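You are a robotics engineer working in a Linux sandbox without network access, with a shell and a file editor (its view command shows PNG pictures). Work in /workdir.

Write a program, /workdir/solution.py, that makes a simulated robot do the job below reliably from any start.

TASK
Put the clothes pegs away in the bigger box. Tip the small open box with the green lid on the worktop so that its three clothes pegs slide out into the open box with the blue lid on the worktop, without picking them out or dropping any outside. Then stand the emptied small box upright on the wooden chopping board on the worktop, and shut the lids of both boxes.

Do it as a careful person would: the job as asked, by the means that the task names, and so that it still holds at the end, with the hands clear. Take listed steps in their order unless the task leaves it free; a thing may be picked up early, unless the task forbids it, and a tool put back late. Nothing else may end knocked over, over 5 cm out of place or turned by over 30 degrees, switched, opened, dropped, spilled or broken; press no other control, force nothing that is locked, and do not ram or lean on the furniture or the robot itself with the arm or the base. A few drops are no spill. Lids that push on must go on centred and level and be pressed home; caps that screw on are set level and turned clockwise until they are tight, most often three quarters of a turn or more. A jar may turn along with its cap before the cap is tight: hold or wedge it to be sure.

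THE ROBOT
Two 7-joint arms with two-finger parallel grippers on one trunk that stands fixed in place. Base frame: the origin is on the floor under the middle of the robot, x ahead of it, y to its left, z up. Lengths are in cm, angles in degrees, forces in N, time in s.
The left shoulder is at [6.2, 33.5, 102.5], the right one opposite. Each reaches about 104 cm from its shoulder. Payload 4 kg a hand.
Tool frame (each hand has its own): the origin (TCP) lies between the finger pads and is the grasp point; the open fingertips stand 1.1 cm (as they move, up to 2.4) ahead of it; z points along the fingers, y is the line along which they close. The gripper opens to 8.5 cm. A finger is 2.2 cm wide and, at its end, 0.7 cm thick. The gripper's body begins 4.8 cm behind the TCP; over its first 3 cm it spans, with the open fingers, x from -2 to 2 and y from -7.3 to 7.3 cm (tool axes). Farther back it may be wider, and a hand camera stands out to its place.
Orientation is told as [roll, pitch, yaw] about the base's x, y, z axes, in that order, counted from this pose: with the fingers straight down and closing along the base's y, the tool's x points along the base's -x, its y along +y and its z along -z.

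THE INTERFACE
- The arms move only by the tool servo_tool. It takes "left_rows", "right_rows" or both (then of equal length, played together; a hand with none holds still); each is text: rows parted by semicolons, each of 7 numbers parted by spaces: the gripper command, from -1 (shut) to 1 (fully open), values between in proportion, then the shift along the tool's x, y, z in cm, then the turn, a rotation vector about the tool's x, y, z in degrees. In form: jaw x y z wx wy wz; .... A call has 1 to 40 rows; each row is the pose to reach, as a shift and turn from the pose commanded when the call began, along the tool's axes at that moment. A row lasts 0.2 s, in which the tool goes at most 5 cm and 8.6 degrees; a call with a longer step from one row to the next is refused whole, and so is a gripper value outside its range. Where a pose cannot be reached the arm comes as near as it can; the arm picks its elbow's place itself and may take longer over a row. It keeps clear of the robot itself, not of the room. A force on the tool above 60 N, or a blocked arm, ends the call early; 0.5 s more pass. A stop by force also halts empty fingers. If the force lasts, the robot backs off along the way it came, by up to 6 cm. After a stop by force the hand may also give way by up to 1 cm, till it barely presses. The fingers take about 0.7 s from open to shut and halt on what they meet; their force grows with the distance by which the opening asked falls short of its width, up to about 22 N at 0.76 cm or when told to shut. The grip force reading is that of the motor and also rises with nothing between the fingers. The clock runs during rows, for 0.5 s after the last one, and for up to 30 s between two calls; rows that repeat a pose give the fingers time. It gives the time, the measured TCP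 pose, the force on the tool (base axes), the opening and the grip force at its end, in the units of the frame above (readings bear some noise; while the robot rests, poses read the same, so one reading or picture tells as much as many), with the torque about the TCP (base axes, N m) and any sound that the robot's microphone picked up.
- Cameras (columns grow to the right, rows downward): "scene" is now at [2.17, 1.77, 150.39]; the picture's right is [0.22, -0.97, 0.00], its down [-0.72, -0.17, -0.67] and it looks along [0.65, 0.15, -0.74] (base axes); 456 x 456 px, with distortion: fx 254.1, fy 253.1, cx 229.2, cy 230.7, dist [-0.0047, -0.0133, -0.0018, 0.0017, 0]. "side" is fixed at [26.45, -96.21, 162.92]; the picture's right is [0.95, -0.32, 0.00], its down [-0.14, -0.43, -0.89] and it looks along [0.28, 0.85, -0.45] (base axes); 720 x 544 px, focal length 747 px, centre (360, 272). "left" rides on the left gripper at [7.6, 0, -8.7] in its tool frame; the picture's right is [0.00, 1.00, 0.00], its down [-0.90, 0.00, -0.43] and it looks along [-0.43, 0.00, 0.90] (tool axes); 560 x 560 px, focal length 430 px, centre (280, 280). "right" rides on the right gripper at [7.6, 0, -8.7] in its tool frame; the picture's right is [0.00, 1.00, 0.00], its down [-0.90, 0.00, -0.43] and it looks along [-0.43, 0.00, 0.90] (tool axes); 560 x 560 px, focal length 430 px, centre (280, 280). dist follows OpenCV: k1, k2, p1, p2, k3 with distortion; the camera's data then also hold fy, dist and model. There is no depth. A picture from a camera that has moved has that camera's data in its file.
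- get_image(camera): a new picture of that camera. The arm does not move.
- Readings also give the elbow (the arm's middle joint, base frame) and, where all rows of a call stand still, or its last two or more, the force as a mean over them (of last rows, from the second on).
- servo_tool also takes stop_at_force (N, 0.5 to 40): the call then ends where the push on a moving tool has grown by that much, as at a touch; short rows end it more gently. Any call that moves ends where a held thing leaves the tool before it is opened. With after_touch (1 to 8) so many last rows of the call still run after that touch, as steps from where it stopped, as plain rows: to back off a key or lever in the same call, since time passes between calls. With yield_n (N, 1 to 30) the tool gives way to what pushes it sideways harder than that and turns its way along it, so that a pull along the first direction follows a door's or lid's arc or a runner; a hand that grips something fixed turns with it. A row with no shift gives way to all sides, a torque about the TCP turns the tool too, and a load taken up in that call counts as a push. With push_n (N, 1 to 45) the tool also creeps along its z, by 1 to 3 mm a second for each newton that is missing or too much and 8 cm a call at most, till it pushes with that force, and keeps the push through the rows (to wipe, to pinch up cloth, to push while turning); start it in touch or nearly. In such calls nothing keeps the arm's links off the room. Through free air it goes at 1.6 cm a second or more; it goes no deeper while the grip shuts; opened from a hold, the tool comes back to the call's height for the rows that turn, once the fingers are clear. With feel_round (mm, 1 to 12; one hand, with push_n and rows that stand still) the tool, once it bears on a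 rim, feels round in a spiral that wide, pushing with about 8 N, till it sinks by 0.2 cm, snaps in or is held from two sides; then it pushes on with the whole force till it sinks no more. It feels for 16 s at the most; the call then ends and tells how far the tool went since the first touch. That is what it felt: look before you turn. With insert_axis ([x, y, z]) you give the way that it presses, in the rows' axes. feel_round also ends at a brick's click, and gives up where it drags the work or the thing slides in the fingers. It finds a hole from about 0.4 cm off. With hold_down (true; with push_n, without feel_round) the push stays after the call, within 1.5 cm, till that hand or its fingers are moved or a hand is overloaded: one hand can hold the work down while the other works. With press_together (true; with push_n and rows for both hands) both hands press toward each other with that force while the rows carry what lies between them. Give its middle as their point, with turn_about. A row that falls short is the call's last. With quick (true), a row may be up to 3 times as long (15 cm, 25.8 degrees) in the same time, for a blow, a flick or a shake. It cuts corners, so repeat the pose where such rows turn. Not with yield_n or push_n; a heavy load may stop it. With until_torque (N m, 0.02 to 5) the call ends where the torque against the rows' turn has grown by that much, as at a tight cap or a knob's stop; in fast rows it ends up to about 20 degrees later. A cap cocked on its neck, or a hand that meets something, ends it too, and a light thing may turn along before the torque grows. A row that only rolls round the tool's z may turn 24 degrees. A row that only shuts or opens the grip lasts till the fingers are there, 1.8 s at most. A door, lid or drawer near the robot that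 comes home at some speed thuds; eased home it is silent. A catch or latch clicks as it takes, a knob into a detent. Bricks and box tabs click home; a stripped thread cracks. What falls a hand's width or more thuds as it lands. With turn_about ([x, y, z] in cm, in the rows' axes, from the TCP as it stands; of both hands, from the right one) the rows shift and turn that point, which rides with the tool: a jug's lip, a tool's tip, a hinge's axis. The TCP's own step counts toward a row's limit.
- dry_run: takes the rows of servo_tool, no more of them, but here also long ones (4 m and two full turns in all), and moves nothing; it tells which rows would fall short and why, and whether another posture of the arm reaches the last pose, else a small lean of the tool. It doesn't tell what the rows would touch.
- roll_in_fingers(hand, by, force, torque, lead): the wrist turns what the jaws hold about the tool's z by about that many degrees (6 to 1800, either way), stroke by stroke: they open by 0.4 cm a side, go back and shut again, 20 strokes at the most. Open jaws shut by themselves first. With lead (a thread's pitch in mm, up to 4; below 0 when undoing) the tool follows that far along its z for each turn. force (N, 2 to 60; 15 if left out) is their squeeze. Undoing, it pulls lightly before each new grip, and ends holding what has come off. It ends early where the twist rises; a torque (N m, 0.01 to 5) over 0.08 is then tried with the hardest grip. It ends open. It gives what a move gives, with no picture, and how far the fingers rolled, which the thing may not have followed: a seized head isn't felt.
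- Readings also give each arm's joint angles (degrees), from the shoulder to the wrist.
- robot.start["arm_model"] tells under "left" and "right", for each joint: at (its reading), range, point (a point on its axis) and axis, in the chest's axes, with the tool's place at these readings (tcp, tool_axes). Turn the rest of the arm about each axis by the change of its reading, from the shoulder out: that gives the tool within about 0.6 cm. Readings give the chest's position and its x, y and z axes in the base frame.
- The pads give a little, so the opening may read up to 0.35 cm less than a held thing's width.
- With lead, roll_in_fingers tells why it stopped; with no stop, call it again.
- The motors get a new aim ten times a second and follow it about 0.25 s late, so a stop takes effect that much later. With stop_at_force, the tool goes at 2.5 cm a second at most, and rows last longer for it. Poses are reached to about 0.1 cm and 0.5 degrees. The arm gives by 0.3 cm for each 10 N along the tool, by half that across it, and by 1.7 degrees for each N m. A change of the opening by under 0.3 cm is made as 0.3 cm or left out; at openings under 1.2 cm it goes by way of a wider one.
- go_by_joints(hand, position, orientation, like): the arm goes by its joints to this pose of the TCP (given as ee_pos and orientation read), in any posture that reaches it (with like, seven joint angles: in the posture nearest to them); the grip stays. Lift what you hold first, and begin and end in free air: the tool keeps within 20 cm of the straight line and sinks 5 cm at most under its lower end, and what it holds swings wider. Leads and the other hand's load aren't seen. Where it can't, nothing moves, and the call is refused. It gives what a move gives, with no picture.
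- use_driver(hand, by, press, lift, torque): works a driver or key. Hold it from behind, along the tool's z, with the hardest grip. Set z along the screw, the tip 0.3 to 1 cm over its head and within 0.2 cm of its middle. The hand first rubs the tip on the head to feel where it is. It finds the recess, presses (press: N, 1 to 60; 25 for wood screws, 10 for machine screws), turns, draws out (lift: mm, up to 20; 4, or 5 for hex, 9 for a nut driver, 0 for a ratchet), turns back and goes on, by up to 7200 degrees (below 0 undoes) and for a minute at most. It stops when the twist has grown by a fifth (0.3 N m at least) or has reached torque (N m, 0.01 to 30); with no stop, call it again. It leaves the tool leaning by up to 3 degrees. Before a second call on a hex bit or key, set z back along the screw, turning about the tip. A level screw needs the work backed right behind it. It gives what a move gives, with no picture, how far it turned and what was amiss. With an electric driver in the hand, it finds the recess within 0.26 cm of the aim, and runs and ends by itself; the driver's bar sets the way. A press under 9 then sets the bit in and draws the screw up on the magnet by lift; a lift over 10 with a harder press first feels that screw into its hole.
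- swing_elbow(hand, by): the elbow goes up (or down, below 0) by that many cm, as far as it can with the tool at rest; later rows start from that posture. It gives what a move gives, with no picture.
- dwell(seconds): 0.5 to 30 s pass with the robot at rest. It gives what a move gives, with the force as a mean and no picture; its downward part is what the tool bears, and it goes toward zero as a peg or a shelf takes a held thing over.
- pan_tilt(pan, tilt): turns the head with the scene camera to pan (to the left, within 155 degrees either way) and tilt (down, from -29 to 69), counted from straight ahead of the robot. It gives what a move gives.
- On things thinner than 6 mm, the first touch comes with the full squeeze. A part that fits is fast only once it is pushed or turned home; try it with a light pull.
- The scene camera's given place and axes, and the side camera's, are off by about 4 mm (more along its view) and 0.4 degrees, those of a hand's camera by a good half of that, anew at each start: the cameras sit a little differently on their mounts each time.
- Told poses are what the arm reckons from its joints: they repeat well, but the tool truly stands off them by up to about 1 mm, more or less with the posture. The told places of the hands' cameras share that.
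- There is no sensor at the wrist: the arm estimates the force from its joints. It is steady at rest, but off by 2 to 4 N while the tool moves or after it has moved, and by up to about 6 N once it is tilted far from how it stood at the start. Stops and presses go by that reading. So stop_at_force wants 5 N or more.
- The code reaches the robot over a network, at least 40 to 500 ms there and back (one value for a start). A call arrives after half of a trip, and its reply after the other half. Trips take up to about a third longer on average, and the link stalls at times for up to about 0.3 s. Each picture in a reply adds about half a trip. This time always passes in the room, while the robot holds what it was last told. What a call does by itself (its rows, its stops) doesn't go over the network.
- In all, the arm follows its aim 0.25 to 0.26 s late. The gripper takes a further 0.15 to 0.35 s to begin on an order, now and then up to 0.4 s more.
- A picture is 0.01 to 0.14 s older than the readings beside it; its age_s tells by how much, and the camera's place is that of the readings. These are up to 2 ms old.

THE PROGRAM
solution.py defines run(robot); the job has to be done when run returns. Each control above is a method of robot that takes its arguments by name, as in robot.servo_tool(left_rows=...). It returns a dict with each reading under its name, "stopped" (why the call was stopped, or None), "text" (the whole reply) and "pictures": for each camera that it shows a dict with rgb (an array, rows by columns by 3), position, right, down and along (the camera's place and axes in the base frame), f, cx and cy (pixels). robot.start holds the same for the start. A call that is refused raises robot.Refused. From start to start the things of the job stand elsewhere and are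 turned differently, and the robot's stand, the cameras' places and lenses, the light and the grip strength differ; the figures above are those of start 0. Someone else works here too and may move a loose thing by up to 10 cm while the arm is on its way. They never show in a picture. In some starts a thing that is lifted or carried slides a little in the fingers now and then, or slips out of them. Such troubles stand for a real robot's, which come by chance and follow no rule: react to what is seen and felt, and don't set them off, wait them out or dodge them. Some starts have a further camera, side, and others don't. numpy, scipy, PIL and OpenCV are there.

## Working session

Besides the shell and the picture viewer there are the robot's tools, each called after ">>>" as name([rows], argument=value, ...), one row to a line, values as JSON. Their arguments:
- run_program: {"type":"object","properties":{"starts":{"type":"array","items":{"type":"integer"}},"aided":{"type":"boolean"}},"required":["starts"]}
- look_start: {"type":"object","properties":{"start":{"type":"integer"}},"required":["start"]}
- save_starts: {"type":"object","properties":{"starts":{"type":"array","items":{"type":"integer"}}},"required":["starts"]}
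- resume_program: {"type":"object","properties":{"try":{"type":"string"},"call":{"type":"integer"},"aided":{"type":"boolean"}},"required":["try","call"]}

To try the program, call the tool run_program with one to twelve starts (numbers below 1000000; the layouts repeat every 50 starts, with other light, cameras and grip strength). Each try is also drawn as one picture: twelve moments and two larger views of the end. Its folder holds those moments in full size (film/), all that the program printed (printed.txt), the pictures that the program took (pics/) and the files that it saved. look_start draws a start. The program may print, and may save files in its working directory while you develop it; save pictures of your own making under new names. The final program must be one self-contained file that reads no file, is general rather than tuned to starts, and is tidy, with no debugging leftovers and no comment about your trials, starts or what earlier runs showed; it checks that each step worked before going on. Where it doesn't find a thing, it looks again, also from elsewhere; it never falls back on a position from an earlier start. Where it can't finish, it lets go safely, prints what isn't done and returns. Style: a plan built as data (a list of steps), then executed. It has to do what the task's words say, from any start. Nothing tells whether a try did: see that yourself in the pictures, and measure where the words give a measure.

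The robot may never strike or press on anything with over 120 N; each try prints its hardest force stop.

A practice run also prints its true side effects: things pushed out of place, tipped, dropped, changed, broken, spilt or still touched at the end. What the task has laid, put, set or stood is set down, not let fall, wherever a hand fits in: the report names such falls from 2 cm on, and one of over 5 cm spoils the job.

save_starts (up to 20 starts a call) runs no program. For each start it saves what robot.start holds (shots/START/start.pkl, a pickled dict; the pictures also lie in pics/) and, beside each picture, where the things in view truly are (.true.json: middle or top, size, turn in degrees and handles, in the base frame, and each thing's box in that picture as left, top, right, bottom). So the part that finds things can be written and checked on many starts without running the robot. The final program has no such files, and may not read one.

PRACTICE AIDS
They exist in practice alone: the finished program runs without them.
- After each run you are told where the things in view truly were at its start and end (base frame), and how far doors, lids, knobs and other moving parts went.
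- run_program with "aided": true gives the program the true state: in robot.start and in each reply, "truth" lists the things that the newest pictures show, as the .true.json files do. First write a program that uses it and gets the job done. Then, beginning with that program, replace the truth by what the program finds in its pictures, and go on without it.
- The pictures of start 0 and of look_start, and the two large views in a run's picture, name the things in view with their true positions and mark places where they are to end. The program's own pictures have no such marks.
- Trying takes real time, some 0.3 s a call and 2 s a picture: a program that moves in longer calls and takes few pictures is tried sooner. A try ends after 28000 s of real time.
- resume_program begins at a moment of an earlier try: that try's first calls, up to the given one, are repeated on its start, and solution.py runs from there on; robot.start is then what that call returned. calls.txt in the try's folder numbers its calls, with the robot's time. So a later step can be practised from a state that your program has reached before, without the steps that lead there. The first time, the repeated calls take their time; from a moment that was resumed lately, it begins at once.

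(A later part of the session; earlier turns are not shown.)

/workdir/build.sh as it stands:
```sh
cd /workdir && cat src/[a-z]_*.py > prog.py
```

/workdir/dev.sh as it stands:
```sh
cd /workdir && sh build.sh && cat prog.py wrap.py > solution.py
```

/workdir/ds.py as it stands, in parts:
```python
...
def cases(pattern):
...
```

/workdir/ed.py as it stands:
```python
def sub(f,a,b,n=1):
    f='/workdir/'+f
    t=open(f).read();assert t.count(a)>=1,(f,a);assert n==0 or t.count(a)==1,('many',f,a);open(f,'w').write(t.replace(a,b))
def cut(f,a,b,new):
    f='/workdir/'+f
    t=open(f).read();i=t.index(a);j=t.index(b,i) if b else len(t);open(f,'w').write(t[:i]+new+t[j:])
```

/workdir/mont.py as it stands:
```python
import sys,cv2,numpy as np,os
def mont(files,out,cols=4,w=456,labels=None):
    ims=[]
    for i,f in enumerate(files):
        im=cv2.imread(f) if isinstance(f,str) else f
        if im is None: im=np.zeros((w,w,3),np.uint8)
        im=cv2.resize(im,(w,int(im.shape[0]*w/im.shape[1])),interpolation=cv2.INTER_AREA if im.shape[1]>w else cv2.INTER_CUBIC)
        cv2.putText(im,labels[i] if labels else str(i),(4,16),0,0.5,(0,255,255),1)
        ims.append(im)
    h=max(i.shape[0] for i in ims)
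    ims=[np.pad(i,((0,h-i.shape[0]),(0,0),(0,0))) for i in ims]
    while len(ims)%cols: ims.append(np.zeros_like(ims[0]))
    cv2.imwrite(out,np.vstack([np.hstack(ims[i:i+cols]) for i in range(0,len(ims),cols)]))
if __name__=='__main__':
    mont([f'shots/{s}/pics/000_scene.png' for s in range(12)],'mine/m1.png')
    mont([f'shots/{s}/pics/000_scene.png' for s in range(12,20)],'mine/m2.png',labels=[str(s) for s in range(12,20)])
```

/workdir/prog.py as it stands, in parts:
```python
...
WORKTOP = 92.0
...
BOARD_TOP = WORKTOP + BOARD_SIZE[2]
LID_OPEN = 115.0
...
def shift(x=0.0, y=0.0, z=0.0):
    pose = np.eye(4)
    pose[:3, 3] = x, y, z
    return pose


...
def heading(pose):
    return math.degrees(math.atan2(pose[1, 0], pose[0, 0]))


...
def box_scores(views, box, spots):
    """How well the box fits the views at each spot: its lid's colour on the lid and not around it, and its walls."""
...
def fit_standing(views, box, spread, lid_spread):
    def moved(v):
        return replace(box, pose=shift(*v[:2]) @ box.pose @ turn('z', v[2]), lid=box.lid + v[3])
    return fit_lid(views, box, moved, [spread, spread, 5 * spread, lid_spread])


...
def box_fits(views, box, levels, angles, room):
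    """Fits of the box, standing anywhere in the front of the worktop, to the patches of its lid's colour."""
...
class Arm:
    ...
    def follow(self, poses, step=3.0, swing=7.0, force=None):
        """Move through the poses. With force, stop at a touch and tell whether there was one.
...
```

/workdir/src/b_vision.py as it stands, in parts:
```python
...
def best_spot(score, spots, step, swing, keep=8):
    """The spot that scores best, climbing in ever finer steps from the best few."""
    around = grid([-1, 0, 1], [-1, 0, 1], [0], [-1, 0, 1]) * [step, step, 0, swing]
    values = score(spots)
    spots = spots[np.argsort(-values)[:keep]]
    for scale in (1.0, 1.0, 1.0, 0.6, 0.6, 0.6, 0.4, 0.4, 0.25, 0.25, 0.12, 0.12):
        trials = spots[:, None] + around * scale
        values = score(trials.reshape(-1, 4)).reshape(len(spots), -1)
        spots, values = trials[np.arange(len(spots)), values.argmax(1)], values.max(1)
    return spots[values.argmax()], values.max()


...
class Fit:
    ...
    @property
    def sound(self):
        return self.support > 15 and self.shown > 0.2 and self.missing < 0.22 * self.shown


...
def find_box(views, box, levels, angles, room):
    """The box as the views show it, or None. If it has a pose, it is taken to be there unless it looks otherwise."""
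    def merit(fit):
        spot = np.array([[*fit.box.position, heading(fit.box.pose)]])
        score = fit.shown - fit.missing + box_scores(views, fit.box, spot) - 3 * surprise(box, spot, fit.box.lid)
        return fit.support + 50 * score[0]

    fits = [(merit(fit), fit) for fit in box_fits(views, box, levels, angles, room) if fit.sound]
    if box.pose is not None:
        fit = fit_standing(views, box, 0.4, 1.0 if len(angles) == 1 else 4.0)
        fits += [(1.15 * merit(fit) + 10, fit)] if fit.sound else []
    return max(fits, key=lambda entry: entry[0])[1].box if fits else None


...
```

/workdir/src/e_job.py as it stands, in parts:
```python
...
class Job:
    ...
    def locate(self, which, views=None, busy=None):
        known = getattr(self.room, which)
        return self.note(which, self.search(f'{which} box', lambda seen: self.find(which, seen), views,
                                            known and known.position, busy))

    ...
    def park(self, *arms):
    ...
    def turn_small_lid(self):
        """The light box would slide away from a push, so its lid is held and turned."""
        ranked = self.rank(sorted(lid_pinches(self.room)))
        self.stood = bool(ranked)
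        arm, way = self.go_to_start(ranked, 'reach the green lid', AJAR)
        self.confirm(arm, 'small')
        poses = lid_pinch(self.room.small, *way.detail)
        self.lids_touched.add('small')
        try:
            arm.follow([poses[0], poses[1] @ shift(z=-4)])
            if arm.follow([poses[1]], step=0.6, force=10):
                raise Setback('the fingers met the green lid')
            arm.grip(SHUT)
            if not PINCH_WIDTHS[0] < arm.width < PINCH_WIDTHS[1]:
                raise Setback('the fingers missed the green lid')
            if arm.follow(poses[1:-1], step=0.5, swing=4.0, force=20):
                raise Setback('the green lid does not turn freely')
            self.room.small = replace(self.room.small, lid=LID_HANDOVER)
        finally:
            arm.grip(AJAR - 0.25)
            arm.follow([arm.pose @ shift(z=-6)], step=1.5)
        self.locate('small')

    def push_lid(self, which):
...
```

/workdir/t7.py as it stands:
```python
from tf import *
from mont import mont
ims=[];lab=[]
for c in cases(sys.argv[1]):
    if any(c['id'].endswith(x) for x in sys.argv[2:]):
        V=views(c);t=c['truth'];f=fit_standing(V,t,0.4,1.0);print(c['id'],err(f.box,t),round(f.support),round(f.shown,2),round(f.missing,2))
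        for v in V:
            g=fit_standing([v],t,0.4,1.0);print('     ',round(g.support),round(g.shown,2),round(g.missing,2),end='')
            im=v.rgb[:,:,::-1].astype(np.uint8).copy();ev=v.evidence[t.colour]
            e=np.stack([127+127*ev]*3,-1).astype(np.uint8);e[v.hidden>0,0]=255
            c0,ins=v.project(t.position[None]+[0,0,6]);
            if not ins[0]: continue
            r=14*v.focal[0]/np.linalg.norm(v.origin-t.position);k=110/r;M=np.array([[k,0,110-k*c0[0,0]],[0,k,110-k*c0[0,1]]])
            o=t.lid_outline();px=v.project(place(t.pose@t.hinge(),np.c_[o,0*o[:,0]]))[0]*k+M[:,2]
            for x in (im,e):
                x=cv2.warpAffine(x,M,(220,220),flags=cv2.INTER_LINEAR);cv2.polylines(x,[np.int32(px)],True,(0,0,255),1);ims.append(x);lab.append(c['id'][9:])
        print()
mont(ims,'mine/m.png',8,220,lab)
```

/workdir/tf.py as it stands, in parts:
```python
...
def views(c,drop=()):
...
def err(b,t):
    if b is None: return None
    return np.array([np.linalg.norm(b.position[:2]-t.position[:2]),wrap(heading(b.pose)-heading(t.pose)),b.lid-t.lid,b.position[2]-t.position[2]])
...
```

>>> run_program(starts=[22,24,29,30,31,32,33,34], aided=true)

```text
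start 22: the program ran to its end; ended at 263 s after 130 calls; force stops 0; side effects: none; picture: runs/022_start22/film.png
truly, at the start (base frame, cm): snack box middle [52.0, 5.0, 94.2], turned 0.0 degrees; lunch box middle [69.4, -0.8, 95.0], turned 30.0 degrees; clothes peg middle [52.0, 7.0, 92.9], turned 0.0 degrees; clothes peg middle [52.0, 5.0, 92.9], turned 0.0 degrees; clothes peg middle [52.0, 3.0, 92.9], turned 0.0 degrees; bamboo chopping board middle [54.3, 38.6, 92.6], turned 157.0 degrees; snack box lid middle [52.0, 10.9, 100.4], turned to 115.0 degrees (shut 0.0, open 115.0); lunch box lid middle [65.1, 6.8, 103.7], turned to 115.0 degrees (shut 0.0, open 115.0); clothes peg jaw middle [52.0, 3.0, 93.8], turned to -0.0 degrees (shut 0.0, open 13.0); clothes peg jaw middle [52.0, 7.0, 93.8], turned to -0.0 degrees (shut 0.0, open 13.0); clothes peg jaw middle [52.0, 5.0, 93.8], turned to -0.0 degrees (shut 0.0, open 13.0); sticky note middle [64.0, 1.5, 150.5], turned -90.0 degrees
truly, at the end (base frame, cm): snack box middle [55.1, 37.8, 95.5], turned 58.0 degrees; lunch box middle [69.6, -0.9, 95.0], turned 29.0 degrees; clothes peg middle [72.2, -4.7, 93.5], turned 22.0 degrees; clothes peg middle [71.5, -3.8, 93.5], turned 23.0 degrees; bamboo chopping board middle [54.3, 38.6, 92.6], turned 157.0 degrees; snack box lid middle [55.2, 37.7, 98.1], turned to -0.0 degrees (shut 0.0, open 115.0); lunch box lid middle [69.6, -1.1, 98.3], turned to -0.0 degrees (shut 0.0, open 115.0)
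truly, parts that move: snack box lid turns from 0 (shut) to 115 (open) degrees: 115 at the start, -0 to 115 on the way, -0 at the end; lunch box lid turns from 0 (shut) to 115 (open) degrees: 115 at the start, -0 to 115 on the way, -0 at the end; clothes peg jaw turns from 0 (shut) to 13 (open) degrees: -0 at the start, -0 to -0 on the way, -0 at the end; clothes peg jaw turns from 0 (shut) to 13 (open) degrees: -0 at the start, -0 to -0 on the way, -0 at the end; clothes peg jaw turns from 0 (shut) to 13 (open) degrees: -0 at the start, -0 to -0 on the way, -0 at the end; bowl cupboard drawer slides from 0 (shut) to 410 (open) mm: 0 at the start, 0 to 0 on the way, 0 at the end; front right hob knob turns from 0 (shut) to 240 (open) degrees: -0 at the start, -0 to -0 on the way, -0 at the end; food box cupboard drawer slides from 0 (shut) to 410 (open) mm: 0 at the start, 0 to 0 on the way, 0 at the end
The pegs are in the lunch box, the small box stands on the board and both lids are shut.
time 256.7 calls 130

start 24: the program ran to its end; ended at 303 s after 161 calls; force stops 0; side effects: none; picture: runs/022_start24/film.png
truly, at the start (base frame, cm): snack box middle [47.0, 5.0, 94.2], turned 0.0 degrees; lunch box middle [58.3, -30.7, 95.0], turned 82.0 degrees; clothes peg middle [47.0, 7.0, 92.9], turned 0.0 degrees; clothes peg middle [47.0, 5.0, 92.9], turned 0.0 degrees; clothes peg middle [47.0, 3.0, 92.9], turned 0.0 degrees; bamboo chopping board middle [49.0, 36.3, 92.6], turned -175.0 degrees; snack box lid middle [47.0, 10.9, 100.4], turned to 115.0 degrees (shut 0.0, open 115.0); lunch box lid middle [49.7, -29.5, 103.7], turned to 115.0 degrees (shut 0.0, open 115.0); clothes peg jaw middle [47.0, 7.0, 93.8], turned to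 -0.0 degrees (shut 0.0, open 13.0); clothes peg jaw middle [47.0, 5.0, 93.8], turned to -0.0 degrees (shut 0.0, open 13.0); clothes peg jaw middle [47.0, 3.0, 93.8], turned to -0.0 degrees (shut 0.0, open 13.0); sticky note middle [59.0, 1.5, 150.5], turned -90.0 degrees
truly, at the end (base frame, cm): snack box middle [48.7, 36.4, 95.5], turned 135.0 degrees; lunch box middle [58.4, -30.7, 95.0], turned 82.0 degrees; clothes peg middle [62.2, -33.1, 93.5], turned 83.0 degrees; clothes peg middle [61.0, -33.2, 93.5], turned 81.0 degrees; bamboo chopping board middle [49.0, 36.3, 92.6], turned -175.0 degrees; snack box lid middle [48.8, 36.6, 98.1], turned to -0.0 degrees (shut 0.0, open 115.0); lunch box lid middle [58.5, -30.7, 98.3], turned to -0.0 degrees (shut 0.0, open 115.0); sticky note middle [59.0, 1.5, 150.5], turned -90.0 degrees; clothes peg jaw middle [59.5, -31.4, 92.6], turned to -0.0 degrees (shut 0.0, open 13.0); clothes peg jaw middle [61.0, -33.2, 92.6], turned to -0.0 degrees (shut 0.0, open 13.0)
truly, parts that move: snack box lid turns from 0 (shut) to 115 (open) degrees: 115 at the start, -0 to 115 on the way, -0 at the end; lunch box lid turns from 0 (shut) to 115 (open) degrees: 115 at the start, -0 to 115 on the way, -0 at the end; clothes peg jaw turns from 0 (shut) to 13 (open) degrees: -0 at the start, -0 to -0 on the way, -0 at the end; clothes peg jaw turns from 0 (shut) to 13 (open) degrees: -0 at the start, -0 to -0 on the way, -0 at the end; clothes peg jaw turns from 0 (shut) to 13 (open) degrees: -0 at the start, -0 to -0 on the way, -0 at the end; food box cupboard drawer slides from 0 (shut) to 410 (open) mm: 0 at the start, 0 to 0 on the way, 0 at the end; bowl cupboard drawer slides from 0 (shut) to 410 (open) mm: 0 at the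 start, 0 to 0 on the way, 0 at the end; clothes peg jaw turns from 0 (shut) to 13 (open) degrees: -0 at the start, -0 to -0 on the way, -0 at the end
The pegs are in the lunch box, the small box stands on the board and both lids are shut.
time 297.1 calls 161

start 29: the program ran to its end; ended at 264 s after 142 calls; force stops 0; side effects: none; picture: runs/022_start29/film.png
truly, at the start (base frame, cm): snack box middle [57.0, -5.0, 94.2], turned 0.0 degrees; lunch box middle [74.8, -8.0, 95.0], turned -147.0 degrees; clothes peg middle [57.0, -3.0, 92.9], turned 0.0 degrees; clothes peg middle [57.0, -5.0, 92.9], turned 0.0 degrees; clothes peg middle [57.0, -7.0, 92.9], turned 0.0 degrees; bamboo chopping board middle [62.9, 32.5, 92.6], turned 111.0 degrees; snack box lid middle [57.0, 0.9, 100.4], turned to 115.0 degrees (shut 0.0, open 115.0); lunch box lid middle [79.5, -15.3, 103.7], turned to 115.0 degrees (shut 0.0, open 115.0); clothes peg jaw middle [57.0, -7.0, 93.8], turned to -0.0 degrees (shut 0.0, open 13.0); clothes peg jaw middle [57.0, -5.0, 93.8], turned to -0.0 degrees (shut 0.0, open 13.0); clothes peg jaw middle [57.0, -3.0, 93.8], turned to -0.0 degrees (shut 0.0, open 13.0); sticky note middle [68.9, -8.5, 150.5], turned -90.0 degrees
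truly, at the end (base frame, cm): snack box middle [62.7, 33.1, 95.5], turned 44.0 degrees; lunch box middle [74.8, -8.0, 95.0], turned -147.0 degrees; clothes peg middle [73.1, -9.0, 93.5], turned -56.0 degrees; clothes peg middle [74.8, -7.3, 93.5], turned -47.0 degrees; clothes peg middle [75.9, -6.2, 93.5], turned -47.0 degrees; bamboo chopping board middle [62.9, 32.5, 92.6], turned 111.0 degrees; snack box lid middle [62.8, 33.0, 98.1], turned to -0.0 degrees (shut 0.0, open 115.0); lunch box lid middle [74.7, -7.9, 98.3], turned to -0.0 degrees (shut 0.0, open 115.0); sticky note middle [68.9, -8.5, 150.5], turned -90.0 degrees
truly, parts that move: snack box lid turns from 0 (shut) to 115 (open) degrees: 115 at the start, -0 to 115 on the way, -0 at the end; lunch box lid turns from 0 (shut) to 115 (open) degrees: 115 at the start, -0 to 115 on the way, -0 at the end; clothes peg jaw turns from 0 (shut) to 13 (open) degrees: -0 at the start, -0 to -0 on the way, -0 at the end; clothes peg jaw turns from 0 (shut) to 13 (open) degrees: -0 at the start, -0 to -0 on the way, -0 at the end; clothes peg jaw turns from 0 (shut) to 13 (open) degrees: -0 at the start, -0 to -0 on the way, -0 at the end; lid turns from 0 (shut) to 82 (open) degrees: -0 at the start, -0 to -0 on the way, -0 at the end; switch turns from 0 (shut) to 14 (open) degrees: 0 at the start, 0 to 0 on the way, 0 at the end; bowl cupboard drawer slides from 0 (shut) to 410 (open) mm: 0 at the start, 0 to 0 on the way, 0 at the end
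The pegs are in the lunch box, the small box stands on the board and both lids are shut.
time 258.4 calls 142

start 30: the program ran to its end; ended at 191 s after 121 calls; force stops 0; side effects: none; picture: runs/022_start30/film.png
truly, at the start (base frame, cm): snack box middle [57.0, 5.0, 94.2], turned 0.0 degrees; lunch box middle [64.5, -25.8, 95.0], turned 125.0 degrees; clothes peg middle [57.0, 7.0, 92.9], turned 0.0 degrees; clothes peg middle [57.0, 5.0, 92.9], turned 0.0 degrees; clothes peg middle [57.0, 3.0, 92.9], turned 0.0 degrees; bamboo chopping board middle [67.9, 43.8, 92.6], turned 83.0 degrees; snack box lid middle [57.0, 10.9, 100.4], turned to 115.0 degrees (shut 0.0, open 115.0); lunch box lid middle [57.4, -30.8, 103.7], turned to 115.0 degrees (shut 0.0, open 115.0); clothes peg jaw middle [57.0, 7.0, 93.8], turned to -0.0 degrees (shut 0.0, open 13.0); clothes peg jaw middle [57.0, 5.0, 93.8], turned to -0.0 degrees (shut 0.0, open 13.0); clothes peg jaw middle [57.0, 3.0, 93.8], turned to -0.0 degrees (shut 0.0, open 13.0); sticky note middle [68.9, 1.5, 150.5], turned -90.0 degrees
truly, at the end (base frame, cm): snack box middle [68.3, 44.4, 95.5], turned 29.0 degrees; lunch box middle [64.4, -25.9, 95.0], turned 125.0 degrees; clothes peg middle [60.7, -29.1, 93.5], turned -54.0 degrees; clothes peg middle [61.6, -28.6, 93.5], turned -54.0 degrees; bamboo chopping board middle [67.9, 43.8, 92.6], turned 83.0 degrees; snack box lid middle [68.3, 44.3, 98.1], turned to -0.0 degrees (shut 0.0, open 115.0); lunch box lid middle [64.6, -25.8, 98.3], turned to -0.0 degrees (shut 0.0, open 115.0); red checked tea towel middle [65.8, -58.2, 136.2], its own corners [[65.0, -53.6, 121.7], [64.4, -62.2, 120.7], [66.2, -63.0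, 121.2], [65.8, -54.2, 120.5]], 6% lying open
truly, parts that move: snack box lid turns from 0 (shut) to 115 (open) degrees: 115 at the start, -0 to 115 on the way, -0 at the end; lunch box lid turns from 0 (shut) to 115 (open) degrees: 115 at the start, -0 to 115 on the way, -0 at the end; clothes peg jaw turns from 0 (shut) to 13 (open) degrees: -0 at the start, -0 to -0 on the way, -0 at the end; clothes peg jaw turns from 0 (shut) to 13 (open) degrees: -0 at the start, -0 to -0 on the way, -0 at the end; clothes peg jaw turns from 0 (shut) to 13 (open) degrees: -0 at the start, -0 to -0 on the way, -0 at the end; bowl cupboard drawer slides from 0 (shut) to 410 (open) mm: 0 at the start, 0 to 0 on the way, 0 at the end; food box cupboard drawer slides from 0 (shut) to 410 (open) mm: 0 at the start, 0 to 0 on the way, 0 at the end; clothes peg jaw turns from 0 (shut) to 13 (open) degrees: -0 at the start, -0 to -0 on the way, -0 at the end
The pegs are in the lunch box, the small box stands on the board and both lids are shut.
time 188.1 calls 121

start 31: the program ran to its end; ended at 195 s after 138 calls; force stops 0; side effects: none; picture: runs/022_start31/film.png
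truly, at the start (base frame, cm): snack box middle [52.0, 0.0, 94.2], turned 0.0 degrees; lunch box middle [44.4, -37.5, 95.1], turned 91.0 degrees; clothes peg middle [52.0, 2.0, 92.9], turned 0.0 degrees; clothes peg middle [52.0, 0.0, 92.9], turned 0.0 degrees; clothes peg middle [52.0, -2.0, 92.9], turned 0.0 degrees; bamboo chopping board middle [58.4, 42.9, 92.6], turned -170.0 degrees; snack box lid middle [52.0, 5.9, 100.4], turned to 115.0 degrees (shut 0.0, open 115.0); lunch box lid middle [35.5, -37.7, 103.6], turned to 115.0 degrees (shut 0.0, open 115.0); clothes peg jaw middle [52.0, 2.0, 93.8], turned to -0.0 degrees (shut 0.0, open 13.0); clothes peg jaw middle [52.0, 0.0, 93.8], turned to -0.0 degrees (shut 0.0, open 13.0); clothes peg jaw middle [52.0, -2.0, 93.8], turned to -0.0 degrees (shut 0.0, open 13.0); sticky note middle [63.9, -3.5, 150.5], turned -90.0 degrees
truly, at the end (base frame, cm): snack box middle [59.2, 41.8, 95.5], turned -45.0 degrees; lunch box middle [44.5, -37.5, 95.1], turned 91.0 degrees; bamboo chopping board middle [58.4, 42.9, 92.6], turned -170.0 degrees; snack box lid middle [59.1, 41.7, 98.1], turned to -0.0 degrees (shut 0.0, open 115.0); lunch box lid middle [44.6, -37.5, 98.4], turned to -0.0 degrees (shut 0.0, open 115.0); red checked tea towel middle [60.8, -63.2, 136.2], its own corners [[60.0, -58.6, 121.7], [59.4, -67.2, 120.7], [61.2, -68.0, 121.2], [60.8, -59.2, 120.5]], 6% lying open; sticky note middle [63.9, -3.5, 150.5], turned -90.0 degrees
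truly, parts that move: snack box lid turns from 0 (shut) to 115 (open) degrees: 115 at the start, -0 to 115 on the way, -0 at the end; lunch box lid turns from 0 (shut) to 115 (open) degrees: 115 at the start, -0 to 115 on the way, -0 at the end; clothes peg jaw turns from 0 (shut) to 13 (open) degrees: -0 at the start, -0 to -0 on the way, -0 at the end; clothes peg jaw turns from 0 (shut) to 13 (open) degrees: -0 at the start, -0 to -0 on the way, -0 at the end; clothes peg jaw turns from 0 (shut) to 13 (open) degrees: -0 at the start, -0 to -0 on the way, -0 at the end; lid turns from 0 (shut) to 82 (open) degrees: -0 at the start, -0 to -0 on the way, -0 at the end; bowl cupboard drawer slides from 0 (shut) to 410 (open) mm: 0 at the start, 0 to 0 on the way, 0 at the end; food box cupboard drawer slides from 0 (shut) to 410 (open) mm: 0 at the start, 0 to 0 on the way, 0 at the end
The pegs are in the lunch box, the small box stands on the board and both lids are shut.
time 192.3 calls 138

start 32: the program ran to its end; ended at 251 s after 147 calls; force stops 0; side effects: none; picture: runs/022_start32/film.png
truly, at the start (base frame, cm): snack box middle [52.0, -5.0, 94.2], turned 0.0 degrees; lunch box middle [75.0, -17.6, 95.0], turned 37.0 degrees; clothes peg middle [52.0, -3.0, 92.9], turned 0.0 degrees; clothes peg middle [52.0, -5.0, 92.9], turned 0.0 degrees; clothes peg middle [52.0, -7.0, 92.9], turned 0.0 degrees; bamboo chopping board middle [52.0, 25.8, 92.6], turned 104.0 degrees; snack box lid middle [52.0, 0.9, 100.4], turned to 115.0 degrees (shut 0.0, open 115.0); lunch box lid middle [69.8, -10.6, 103.7], turned to 115.0 degrees (shut 0.0, open 115.0); clothes peg jaw middle [52.0, -7.0, 93.8], turned to -0.0 degrees (shut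 0.0, open 13.0); clothes peg jaw middle [52.0, -5.0, 93.8], turned to -0.0 degrees (shut 0.0, open 13.0); clothes peg jaw middle [52.0, -3.0, 93.8], turned to -0.0 degrees (shut 0.0, open 13.0); sticky note middle [63.9, -8.5, 150.5], turned -90.0 degrees
truly, at the end (base frame, cm): snack box middle [52.0, 25.6, 95.5], turned 16.0 degrees; lunch box middle [75.1, -17.7, 95.0], turned 37.0 degrees; clothes peg middle [77.2, -20.7, 93.5], turned 34.0 degrees; clothes peg middle [76.5, -20.0, 93.5], turned 34.0 degrees; bamboo chopping board middle [52.0, 25.8, 92.6], turned 104.0 degrees; snack box lid middle [52.0, 25.4, 98.1], turned to -0.0 degrees (shut 0.0, open 115.0); lunch box lid middle [75.1, -17.8, 98.3], turned to -0.0 degrees (shut 0.0, open 115.0); sticky note middle [63.9, -8.5, 150.5], turned -90.0 degrees
truly, parts that move: snack box lid turns from 0 (shut) to 115 (open) degrees: 115 at the start, -0 to 115 on the way, -0 at the end; lunch box lid turns from 0 (shut) to 115 (open) degrees: 115 at the start, -0 to 115 on the way, -0 at the end; clothes peg jaw turns from 0 (shut) to 13 (open) degrees: -0 at the start, -0 to -0 on the way, -0 at the end; clothes peg jaw turns from 0 (shut) to 13 (open) degrees: -0 at the start, -0 to -0 on the way, -0 at the end; clothes peg jaw turns from 0 (shut) to 13 (open) degrees: -0 at the start, -0 to -0 on the way, -0 at the end; food box cupboard drawer slides from 0 (shut) to 410 (open) mm: 0 at the start, 0 to 0 on the way, 0 at the end; bowl cupboard drawer slides from 0 (shut) to 410 (open) mm: 0 at the start, 0 to 0 on the way, 0 at the end; clothes peg jaw turns from 0 (shut) to 13 (open) degrees: -0 at the start, -0 to -0 on the way, -0 at the end
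shut the small box: the small box is no longer where it was
The pegs are in the lunch box, the small box stands on the board and both lids are shut.
time 246.8 calls 147

start 33: the program ran to its end; ended at 247 s after 151 calls; force stops 0; side effects: none; picture: runs/022_start33/film.png
truly, at the start (base frame, cm): snack box middle [57.0, -5.0, 94.2], turned 0.0 degrees; lunch box middle [52.6, -26.8, 95.0], turned -177.0 degrees; clothes peg middle [57.0, -3.0, 92.9], turned 0.0 degrees; clothes peg middle [57.0, -5.0, 92.9], turned 0.0 degrees; clothes peg middle [57.0, -7.0, 92.9], turned 0.0 degrees; bamboo chopping board middle [59.7, 22.3, 92.6], turned 2.0 degrees; snack box lid middle [57.0, 0.9, 100.4], turned to 115.0 degrees (shut 0.0, open 115.0); lunch box lid middle [53.1, -35.5, 103.7], turned to 115.0 degrees (shut 0.0, open 115.0); clothes peg jaw middle [57.0, -3.0, 93.8], turned to -0.0 degrees (shut 0.0, open 13.0); clothes peg jaw middle [57.0, -5.0, 93.8], turned to -0.0 degrees (shut 0.0, open 13.0); clothes peg jaw middle [57.0, -7.0, 93.8], turned to -0.0 degrees (shut 0.0, open 13.0); sticky note middle [69.0, -8.5, 150.5], turned -90.0 degrees
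truly, at the end (base frame, cm): snack box middle [58.6, 21.9, 95.5], turned 31.0 degrees; lunch box middle [52.6, -26.8, 95.0], turned -177.0 degrees; clothes peg middle [50.0, -28.8, 93.5], turned -77.0 degrees; clothes peg middle [51.3, -28.7, 93.5], turned -77.0 degrees; clothes peg middle [52.9, -28.7, 93.5], turned -73.0 degrees; bamboo chopping board middle [59.7, 22.3, 92.6], turned 2.0 degrees; snack box lid middle [58.7, 21.8, 98.1], turned to -0.0 degrees (shut 0.0, open 115.0); lunch box lid middle [52.6, -26.6, 98.3], turned to -0.0 degrees (shut 0.0, open 115.0); red checked tea towel middle [65.8, -68.2, 136.2], its own corners [[65.0, -63.6, 121.7], [64.4, -72.2, 120.7], [66.2, -73.0, 121.2], [65.8, -64.2, 120.5]], 6% lying open; clothes peg jaw middle [50.0, -28.8, 92.6], turned to -0.0 degrees (shut 0.0, open 13.0); sticky note middle [69.0, -8.5, 150.5], turned -90.0 degrees
truly, parts that move: snack box lid turns from 0 (shut) to 115 (open) degrees: 115 at the start, -0 to 115 on the way, -0 at the end; lunch box lid turns from 0 (shut) to 115 (open) degrees: 115 at the start, -0 to 115 on the way, -0 at the end; clothes peg jaw turns from 0 (shut) to 13 (open) degrees: -0 at the start, -0 to -0 on the way, -0 at the end; clothes peg jaw turns from 0 (shut) to 13 (open) degrees: -0 at the start, -0 to -0 on the way, -0 at the end; clothes peg jaw turns from 0 (shut) to 13 (open) degrees: -0 at the start, -0 to -0 on the way, -0 at the end; lid turns from 0 (shut) to 82 (open) degrees: -0 at the start, -0 to -0 on the way, -0 at the end; switch turns from 0 (shut) to 14 (open) degrees: 0 at the start, 0 to 0 on the way, 0 at the end; bowl cupboard drawer slides from 0 (shut) to 410 (open) mm: 0 at the start, 0 to 0 on the way, 0 at the end
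The pegs are in the lunch box, the small box stands on the board and both lids are shut.
time 243.5 calls 151

start 34: the program ran to its end; ended at 259 s after 140 calls; force stops 0; side effects: none; picture: runs/022_start34/film.png
truly, at the start (base frame, cm): snack box middle [57.0, 0.0, 94.2], turned 0.0 degrees; lunch box middle [55.3, -16.4, 95.0], turned 128.0 degrees; clothes peg middle [57.0, 2.0, 92.9], turned 0.0 degrees; clothes peg middle [57.0, 0.0, 92.9], turned 0.0 degrees; clothes peg middle [57.0, -2.0, 92.9], turned 0.0 degrees; bamboo chopping board middle [68.1, 31.2, 92.6], turned 88.0 degrees; snack box lid middle [57.0, 5.9, 100.4], turned to 115.0 degrees (shut 0.0, open 115.0); lunch box lid middle [48.5, -21.8, 103.7], turned to 115.0 degrees (shut 0.0, open 115.0); clothes peg jaw middle [57.0, -2.0, 93.8], turned to -0.0 degrees (shut 0.0, open 13.0); clothes peg jaw middle [57.0, 0.0, 93.8], turned to -0.0 degrees (shut 0.0, open 13.0); clothes peg jaw middle [57.0, 2.0, 93.8], turned to -0.0 degrees (shut 0.0, open 13.0)
truly, at the end (base frame, cm): snack box middle [68.4, 31.7, 95.5], turned 32.0 degrees; lunch box middle [55.3, -16.4, 95.0], turned 128.0 degrees; clothes peg middle [52.4, -21.1, 93.5], turned -52.0 degrees; clothes peg middle [54.1, -19.6, 93.5], turned -44.0 degrees; bamboo chopping board middle [68.1, 31.2, 92.6], turned 88.0 degrees; snack box lid middle [68.5, 31.5, 98.1], turned to -0.0 degrees (shut 0.0, open 115.0); lunch box lid middle [55.4, -16.3, 98.3], turned to -0.0 degrees (shut 0.0, open 115.0); clothes peg jaw middle [52.4, -21.1, 92.6], turned to -0.0 degrees (shut 0.0, open 13.0)
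truly, parts that move: snack box lid turns from 0 (shut) to 115 (open) degrees: 115 at the start, -0 to 115 on the way, -0 at the end; lunch box lid turns from 0 (shut) to 115 (open) degrees: 115 at the start, -0 to 115 on the way, -0 at the end; clothes peg jaw turns from 0 (shut) to 13 (open) degrees: -0 at the start, -0 to -0 on the way, -0 at the end; clothes peg jaw turns from 0 (shut) to 13 (open) degrees: -0 at the start, -0 to -0 on the way, -0 at the end; clothes peg jaw turns from 0 (shut) to 13 (open) degrees: -0 at the start, -0 to -0 on the way, -0 at the end; lid turns from 0 (shut) to 82 (open) degrees: -0 at the start, -0 to -0 on the way, -0 at the end; switch turns from 0 (shut) to 14 (open) degrees: 0 at the start, 0 to 0 on the way, 0 at the end; bowl cupboard drawer slides from 0 (shut) to 410 (open) mm: 0 at the start, 0 to 0 on the way, 0 at the end
The pegs are in the lunch box, the small box stands on the board and both lids are shut.
time 253.3 calls 140
```

```bash
cd /workdir; python3 summ.py 022 | cut -c1-420 | head -60
```

```text
022_start22 grip/box:l c3.6 y-0 p23 | lunch box c3.5 (1, 30, 4, 3.2) | board c0.9 | reach/green lid:r c0.4 y51 p18 | reach/green lid:l c0.0 y-60 p62 | [96]click | reach/blue lid:l c0.5 y-15 p50 | [118]click maxerr [0.4 0.3 1.2 1.4]
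022_start24 
   ??[10] locate True lunch [ 58.1 -32. 92. ] 82.1 lid 115.1 ERR [-0.2 -1.3] 0.1 lid 0.1 tilt 0 0.4s
   | move/rim:r c1.5 y180 p90 | grip/box:l c6.8 y30 p23 | lunch box c6.7 (-1, -90, 12, 1.8) | board c1.2 | [87]grip[ 0.1  0.  -0.7][0.6 1.1 0. ] | reach/green lid:l c1.2 y-8 p52 | reach/green lid:l c0.0 y15 p62 | [130]click | reach/blue lid:r c0.0 y30 p62 | [151]click maxerr [0.4 1.3 1.2 1.5]
022_start29 grip/box:l c6.8 y0 p23 | lunch box c6.7 (1, -50, 12, 1.0) | board c0.6 | reach/green lid:r c0.4 y37 p18 | reach/green lid:l c0.0 y-30 p76 | [108]click | reach/blue lid:r c2.4 y30 p40 | [131]click maxerr [0.3 0.2 0.5 1.2]
022_start30 grip/box:r c9.8 y-0 p23 | lunch box c9.8 (1, -60, 4, 2.7) | [36]thud | board c0.3 | reach/green lid:l c1.2 y-5 p52 | 
   ??[79] locate True small [69.1 44.5 93.3] 37.3 lid 29.1 ERR [0.8 0.1] 8.3 lid -1.3 tilt 0 2.3s
   | reach/green lid:l c0.0 y30 p62 | [89]click | reach/blue lid:r c0.1 y45 p62 | [110]click maxerr [0.8 0.5 8.3 2.3]
022_start31 grip/box:l c8.7 y0 p23 | lunch box c8.6 (1, -90, 4, 3.1) | [46]thud | board c1.2 | reach/green lid:l c0.4 y-54 p18 | 
   ??[95] locate True small [58.1 42.4 93.3] -46.9 lid 36.6 ERR [-1.1 0.6] -1.9 lid 1.3 tilt 0 2.1s
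   | reach/green lid:l c0.0 y-45 p62 | [107]click | reach/blue lid:r c0.0 y30 p76 | [128]click maxerr [1.1 0.6 1.9 2. ]
022_start32 grip/box:r c4.4 y-0 p23 | lunch box c4.8 (1, 40, 4, 2.6) | [43]thud | board c0.0 | reach/green lid:l c1.2 y-20 p52 | [95]MOVED | 
   ??[95] locate False small [51.8 26.1 93.3] 14.9 lid -0.4 ERR [-0.1 0.5] -0.1 lid -36.0 tilt 0 2.0s
   | reach/green lid:l c0.0 y45 p62 | [101]MOVED | 
   !![101] SETBACK the small box is no longer where it was
   | reach/green lid:l c0.0 y45 p62 | [109]click | reach/blue lid:r c0.7 y0 p50 | [136]click maxerr [ 0.3  0.5  0.5 36. ]
022_start33 grip/box:l c7.3 y0 p23 | lunch box c6.7 (1, -90, 12, 1.2) | board c0.3 | reach/green lid:r c0.6 y16 p27 | reach/green lid:l c0.0 y-60 p76 | [120]click | reach/blue lid:r c0.0 y45 p62 | [141]click maxerr [0.6 0.3 1.1 1.9]
022_start34 grip/box:l c8.7 y0 p23 | lunch box c8.6 (1, -50, 4, 3.1) | [42]thud, thud | board c0.3 | reach/green lid:r c0.4 y22 p18 | reach/green lid:l c0.0 y-30 p62 | [109]click | reach/blue lid:r c0.0 y75 p62 | [129]click maxerr [0.7 0.4 1.  1.5]
```

```bash
cd /workdir; cat tf.py; python3 t7.py '022_start3[012]' 32:95 30:79 31:95
```

```text
from ds import *
import sys,time
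np.set_printoptions(precision=1,suppress=True,linewidth=200)
def robot(c,A):
    return np.vstack([a.shape(c['q'][h[0]],hand_shape(min(1,c['w'][h[0]]/4.25-1))) for h,a in A.items()])
def views(c,drop=()):
    A=arms(c);R=robot(c,A);V=[]
    for n,cam in c['pics']:
        if cam in drop: continue
        p0=pic(c['dir'],0,cam);v0=View(p0,R);off=None
        if cam in HANDS:
            o=finger_offsets(v0,A[cam].pose);off=float(np.median(o)) if o else None
        V.append(View(pic(c['dir'],n,cam),R,v0.tint,off))
    return V
def err(b,t):
    if b is None: return None
    return np.array([np.linalg.norm(b.position[:2]-t.position[:2]),wrap(heading(b.pose)-heading(t.pose)),b.lid-t.lid,b.position[2]-t.position[2]])
if __name__=='__main__':
  rng=np.random.default_rng(0);n=0;bad=0;T0=time.time()
  for c in cases(sys.argv[1]):
    t=c['truth']
    if len(sys.argv)>2 and not any(c['id'].endswith(x) for x in sys.argv[2:]): continue
    lids='shut' in c['step'] or 'check' in c['step'];angles=LID_ANGLES if lids else (LID_OPEN,)
    levels=(BOARD_TOP,WORKTOP) if t.colour=='green' and ('stand' in c['step'] or lids) else (WORKTOP,)
    out=[]
    for drop in ((),('side',)):
        V=views(c,drop)
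        near=replace(t,pose=shift(*rng.normal(0,0.25,2))@t.pose@turn('z',rng.normal(0,1)))
        a=rng.uniform(0,6.3);r=rng.uniform(2.5,10);far=replace(t,pose=shift(r*np.cos(a),r*np.sin(a))@t.pose@turn('z',rng.normal(0,15)))
        for name,b in (('near',near),('far',far)):
            e=err(find_box(V,b,levels,angles,c['edge']),t);n+=1
            lim=1 if name=='near' else 2
            if e is None or e[0]>0.7*lim or abs(e[1])>3*lim or abs(e[2])>4*lim or abs(e[3])>.5: out.append(f"{name}{'-' if drop else ''} {e}");bad+=1
    if out: print(c['id'],t.colour,'lid %.0f'%t.lid,*out,flush=True)
  print(n,bad,time.time()-T0)
022_start30:79 [ 0.1  0.6 -0.8  0. ] 79 0.57 0.01
      49 0.49 0.0      0 0.0 0.0      31 0.08 0.01      0 0.0 0.0
022_start31:95 [ 0.6 -2.3  1.3  0. ] 64 0.67 0.07
      0 0.0 0.05      0 0.0 0.02      49 0.07 0.0      73 0.59 0.0
022_start32:95 [0.4 0.1 0.8 0. ] 48 0.17 0.0
      0 0.12 0.0      0 0.0 0.0      48 0.07 0.0      0 0.0 0.0
```

View /workdir/mine/m.png

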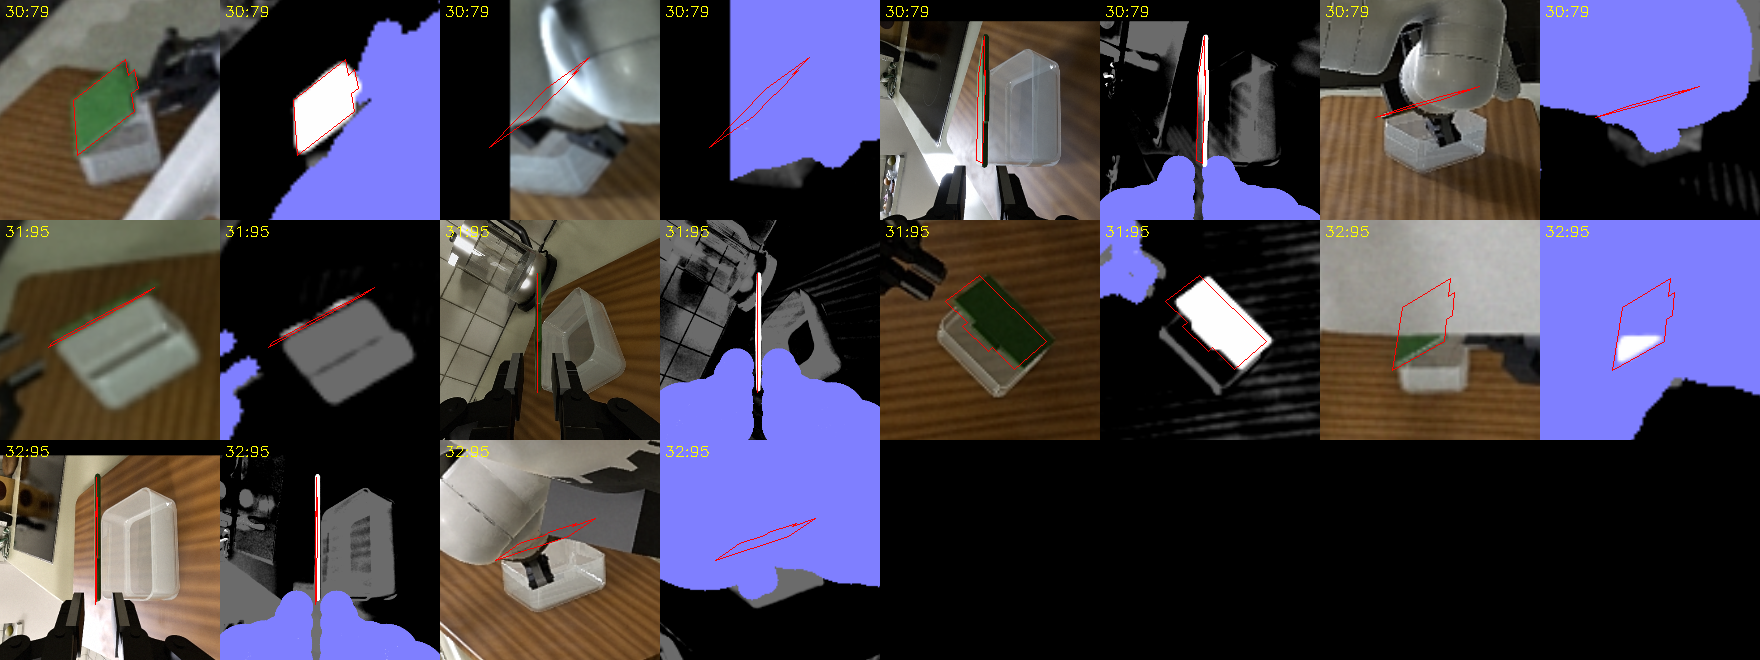

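```bash
cd /workdir; python3 - <<'E'
from ed import *
sub('src/e_job.py',"""            arm.follow([arm.pose @ shift(z=-6)], step=1.5)
        self.locate('small')""","""            arm.follow([arm.pose @ shift(z=-6)], step=1.5)
        self.park(arm)
        self.locate('small')""")
sub('src/b_vision.py',"""    def sound(self):
        return self.support > 15 and self.shown > 0.2 and self.missing < 0.22 * self.shown""","""    def sound(self):
        return self.support > 15 and self.missing < 0.22 * self.shown""")
sub('src/b_vision.py',"""    return max(fits, key=lambda entry: entry[0])[1].box if fits else None""","""    best = max(fits, key=lambda entry: entry[0])[1] if fits else None
    return best.box if best and best.shown > 0.2 else None""")
E
sh build.sh; cat > ts.py <<'E'
"""First looks: the boxes' poses are not known."""
from tf import *
n=bad=0;T0=time.time()
for c in cases(sys.argv[1]):
    if not c['step'].startswith('find'): continue
    t=c['truth'];out=[]
    for drop in ((),('side',)):
        e=err(find_box(views(c,drop),c['kind'],(WORKTOP,BOARD_TOP) if t.colour=='green' else (WORKTOP,),(LID_OPEN,),c['edge']),t);n+=1
        if e is None or e[0]>1 or abs(e[1])>3 or abs(e[2])>4 or abs(e[3])>.5: out.append(f"{'-' if drop else '+'} {e}");bad+=1
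    if out: print(c['id'],t.colour,*out,flush=True)
print(n,bad,time.time()-T0)
E
export OMP_NUM_THREADS=1 OPENBLAS_NUM_THREADS=1; python3 ts.py '01[3-5]*' > /tmp/a.txt 2>&1 & (python3 ts.py '01[68]*'; python3 ts.py '022*') > /tmp/b.txt 2>&1; wait; cat /tmp/a.txt /tmp/b.txt
```

```text
015_start15:11 blue + [ 3.8 -1.4  3.   0. ]
80 1 29.919815063476562
016_start15:11 blue + [ 4.  -1.1  2.9  0. ]
018_start24:281 blue + None - None
62 3 23.390225887298584
022_start34:10 blue - None
32 1 11.853744983673096
```

```bash
cd /workdir; python3 t7.py '016_start15' :11; cp mine/m.png mine/ma.png; python3 t7.py 022_start34 :10; cat > t9.py <<'E'
from tf import *
for run,cid,drop in (('016_start15',':11',()),('022_start34',':10',('side',))):
  for c in cases(run):
    if c['id'].endswith(cid) and c['truth'].colour=='blue':
        V=views(c,drop);t=c['truth']
        for f in box_fits(V,c['kind'],(WORKTOP,),(115,),c['edge'])+[fit_standing(V,t,.4,1)]:
            print(err(f.box,t),round(f.support),round(f.shown,2),round(f.missing,2),box_scores(V,f.box,np.array([[*f.box.position,heading(f.box.pose)]])))
E
python3 t9.py; python3 -c "
import cv2,numpy as np
a=cv2.imread('mine/ma.png');b=cv2.imread('mine/m.png');cv2.imwrite('mine/m.png',np.vstack([a[:220],b[:220]]))"
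```

```text
016_start15:11 [ 0.1 -0.4  0.3  0. ] 333 2.53 0.0
      103 0.51 0.0      102 0.91 0.0      50 0.07 0.0      89 1.0 0.0
016_start15:11 [ 0.1 -0.1 -0.9  0. ] 247 2.56 0.0
      68 0.32 0.0      72 0.94 0.0      58 0.34 0.0      75 0.96 0.0
022_start34:10 [ 0.1  0.5 -0.1  0. ] 148 0.46 0.02
      12 0.03 0.0      59 0.06 0.0      41 0.09 0.0      125 0.36 0.0
022_start34:10 [ 0.1  0.3 -0.5  0. ] 209 2.6 0.0
      69 0.39 0.0      59 0.95 0.0      69 0.27 0.0      52 1.02 0.0
[ 4.  -1.1  2.9  0. ] 141 2.33 0.04 [1.7]
[ 0.1 -0.4  0.3  0. ] 333 2.53 0.0 [2.4]
[0.3 0.5 0.9 0. ] 97 0.15 0.01 [0.3]
[0.3 0.5 0.2 0. ] 98 0.15 0.0 [0.2]
```

View /workdir/mine/m.png

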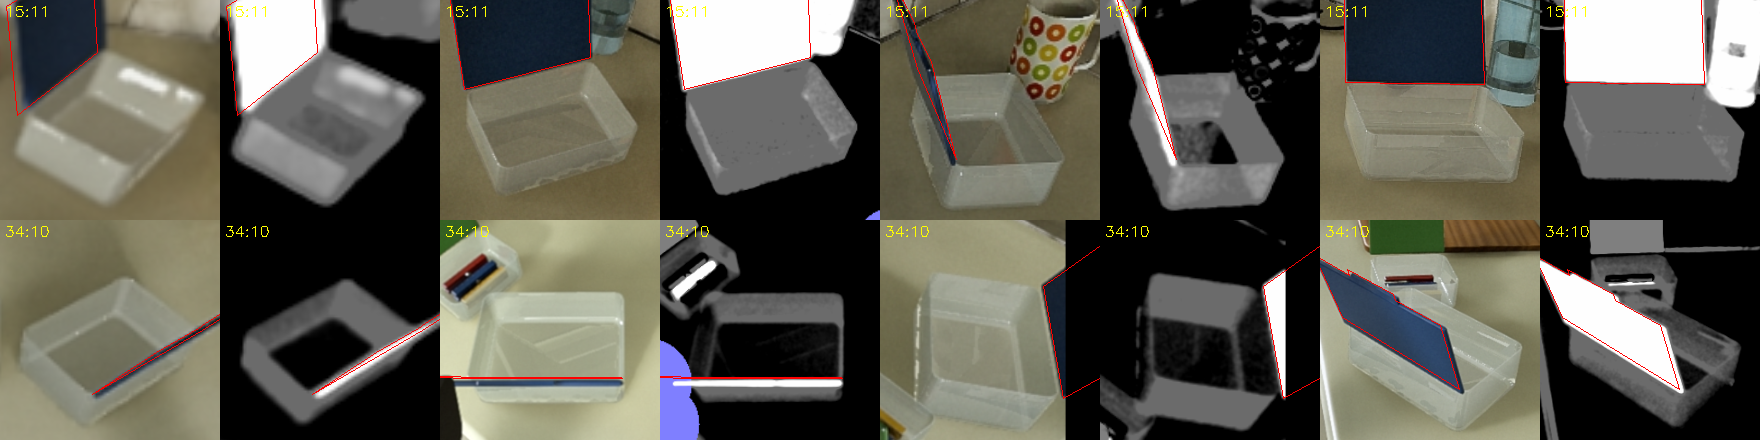

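```bash
cd /workdir; python3 - <<'E'
from ed import *
sub('src/b_vision.py',"for scale in (1.0, 1.0, 1.0, 0.6, 0.6, 0.6, 0.4, 0.4, 0.25, 0.25, 0.12, 0.12):","for scale in (1.0, 1.0, 0.6, 2.0, 1.5, 1.0, 0.6, 0.6, 0.4, 0.4, 0.25, 0.25, 0.12, 0.12):")
E
sh dev.sh; python3 t9.py;export OMP_NUM_THREADS=1 OPENBLAS_NUM_THREADS=1; python3 ts.py '01[3-5]*' > /tmp/a.txt 2>&1 & (python3 ts.py '01[68]*'; python3 ts.py '022*') > /tmp/b.txt 2>&1; wait; cat /tmp/a.txt /tmp/b.txt
```

```text
[ 4.  -1.1  2.9  0. ] 141 2.33 0.04 [1.7]
[ 0.1 -0.4  0.3  0. ] 333 2.53 0.0 [2.4]
[0.3 0.5 0.9 0. ] 97 0.15 0.01 [0.3]
[0.3 0.5 0.2 0. ] 98 0.15 0.0 [0.2]
015_start15:11 blue + [ 3.8 -1.4  3.   0. ]
80 1 30.933714866638184
016_start15:11 blue + [ 4.  -1.1  2.9  0. ]
018_start24:281 blue + None - None
62 3 23.548678874969482
022_start34:10 blue - None
32 1 13.616945266723633
```

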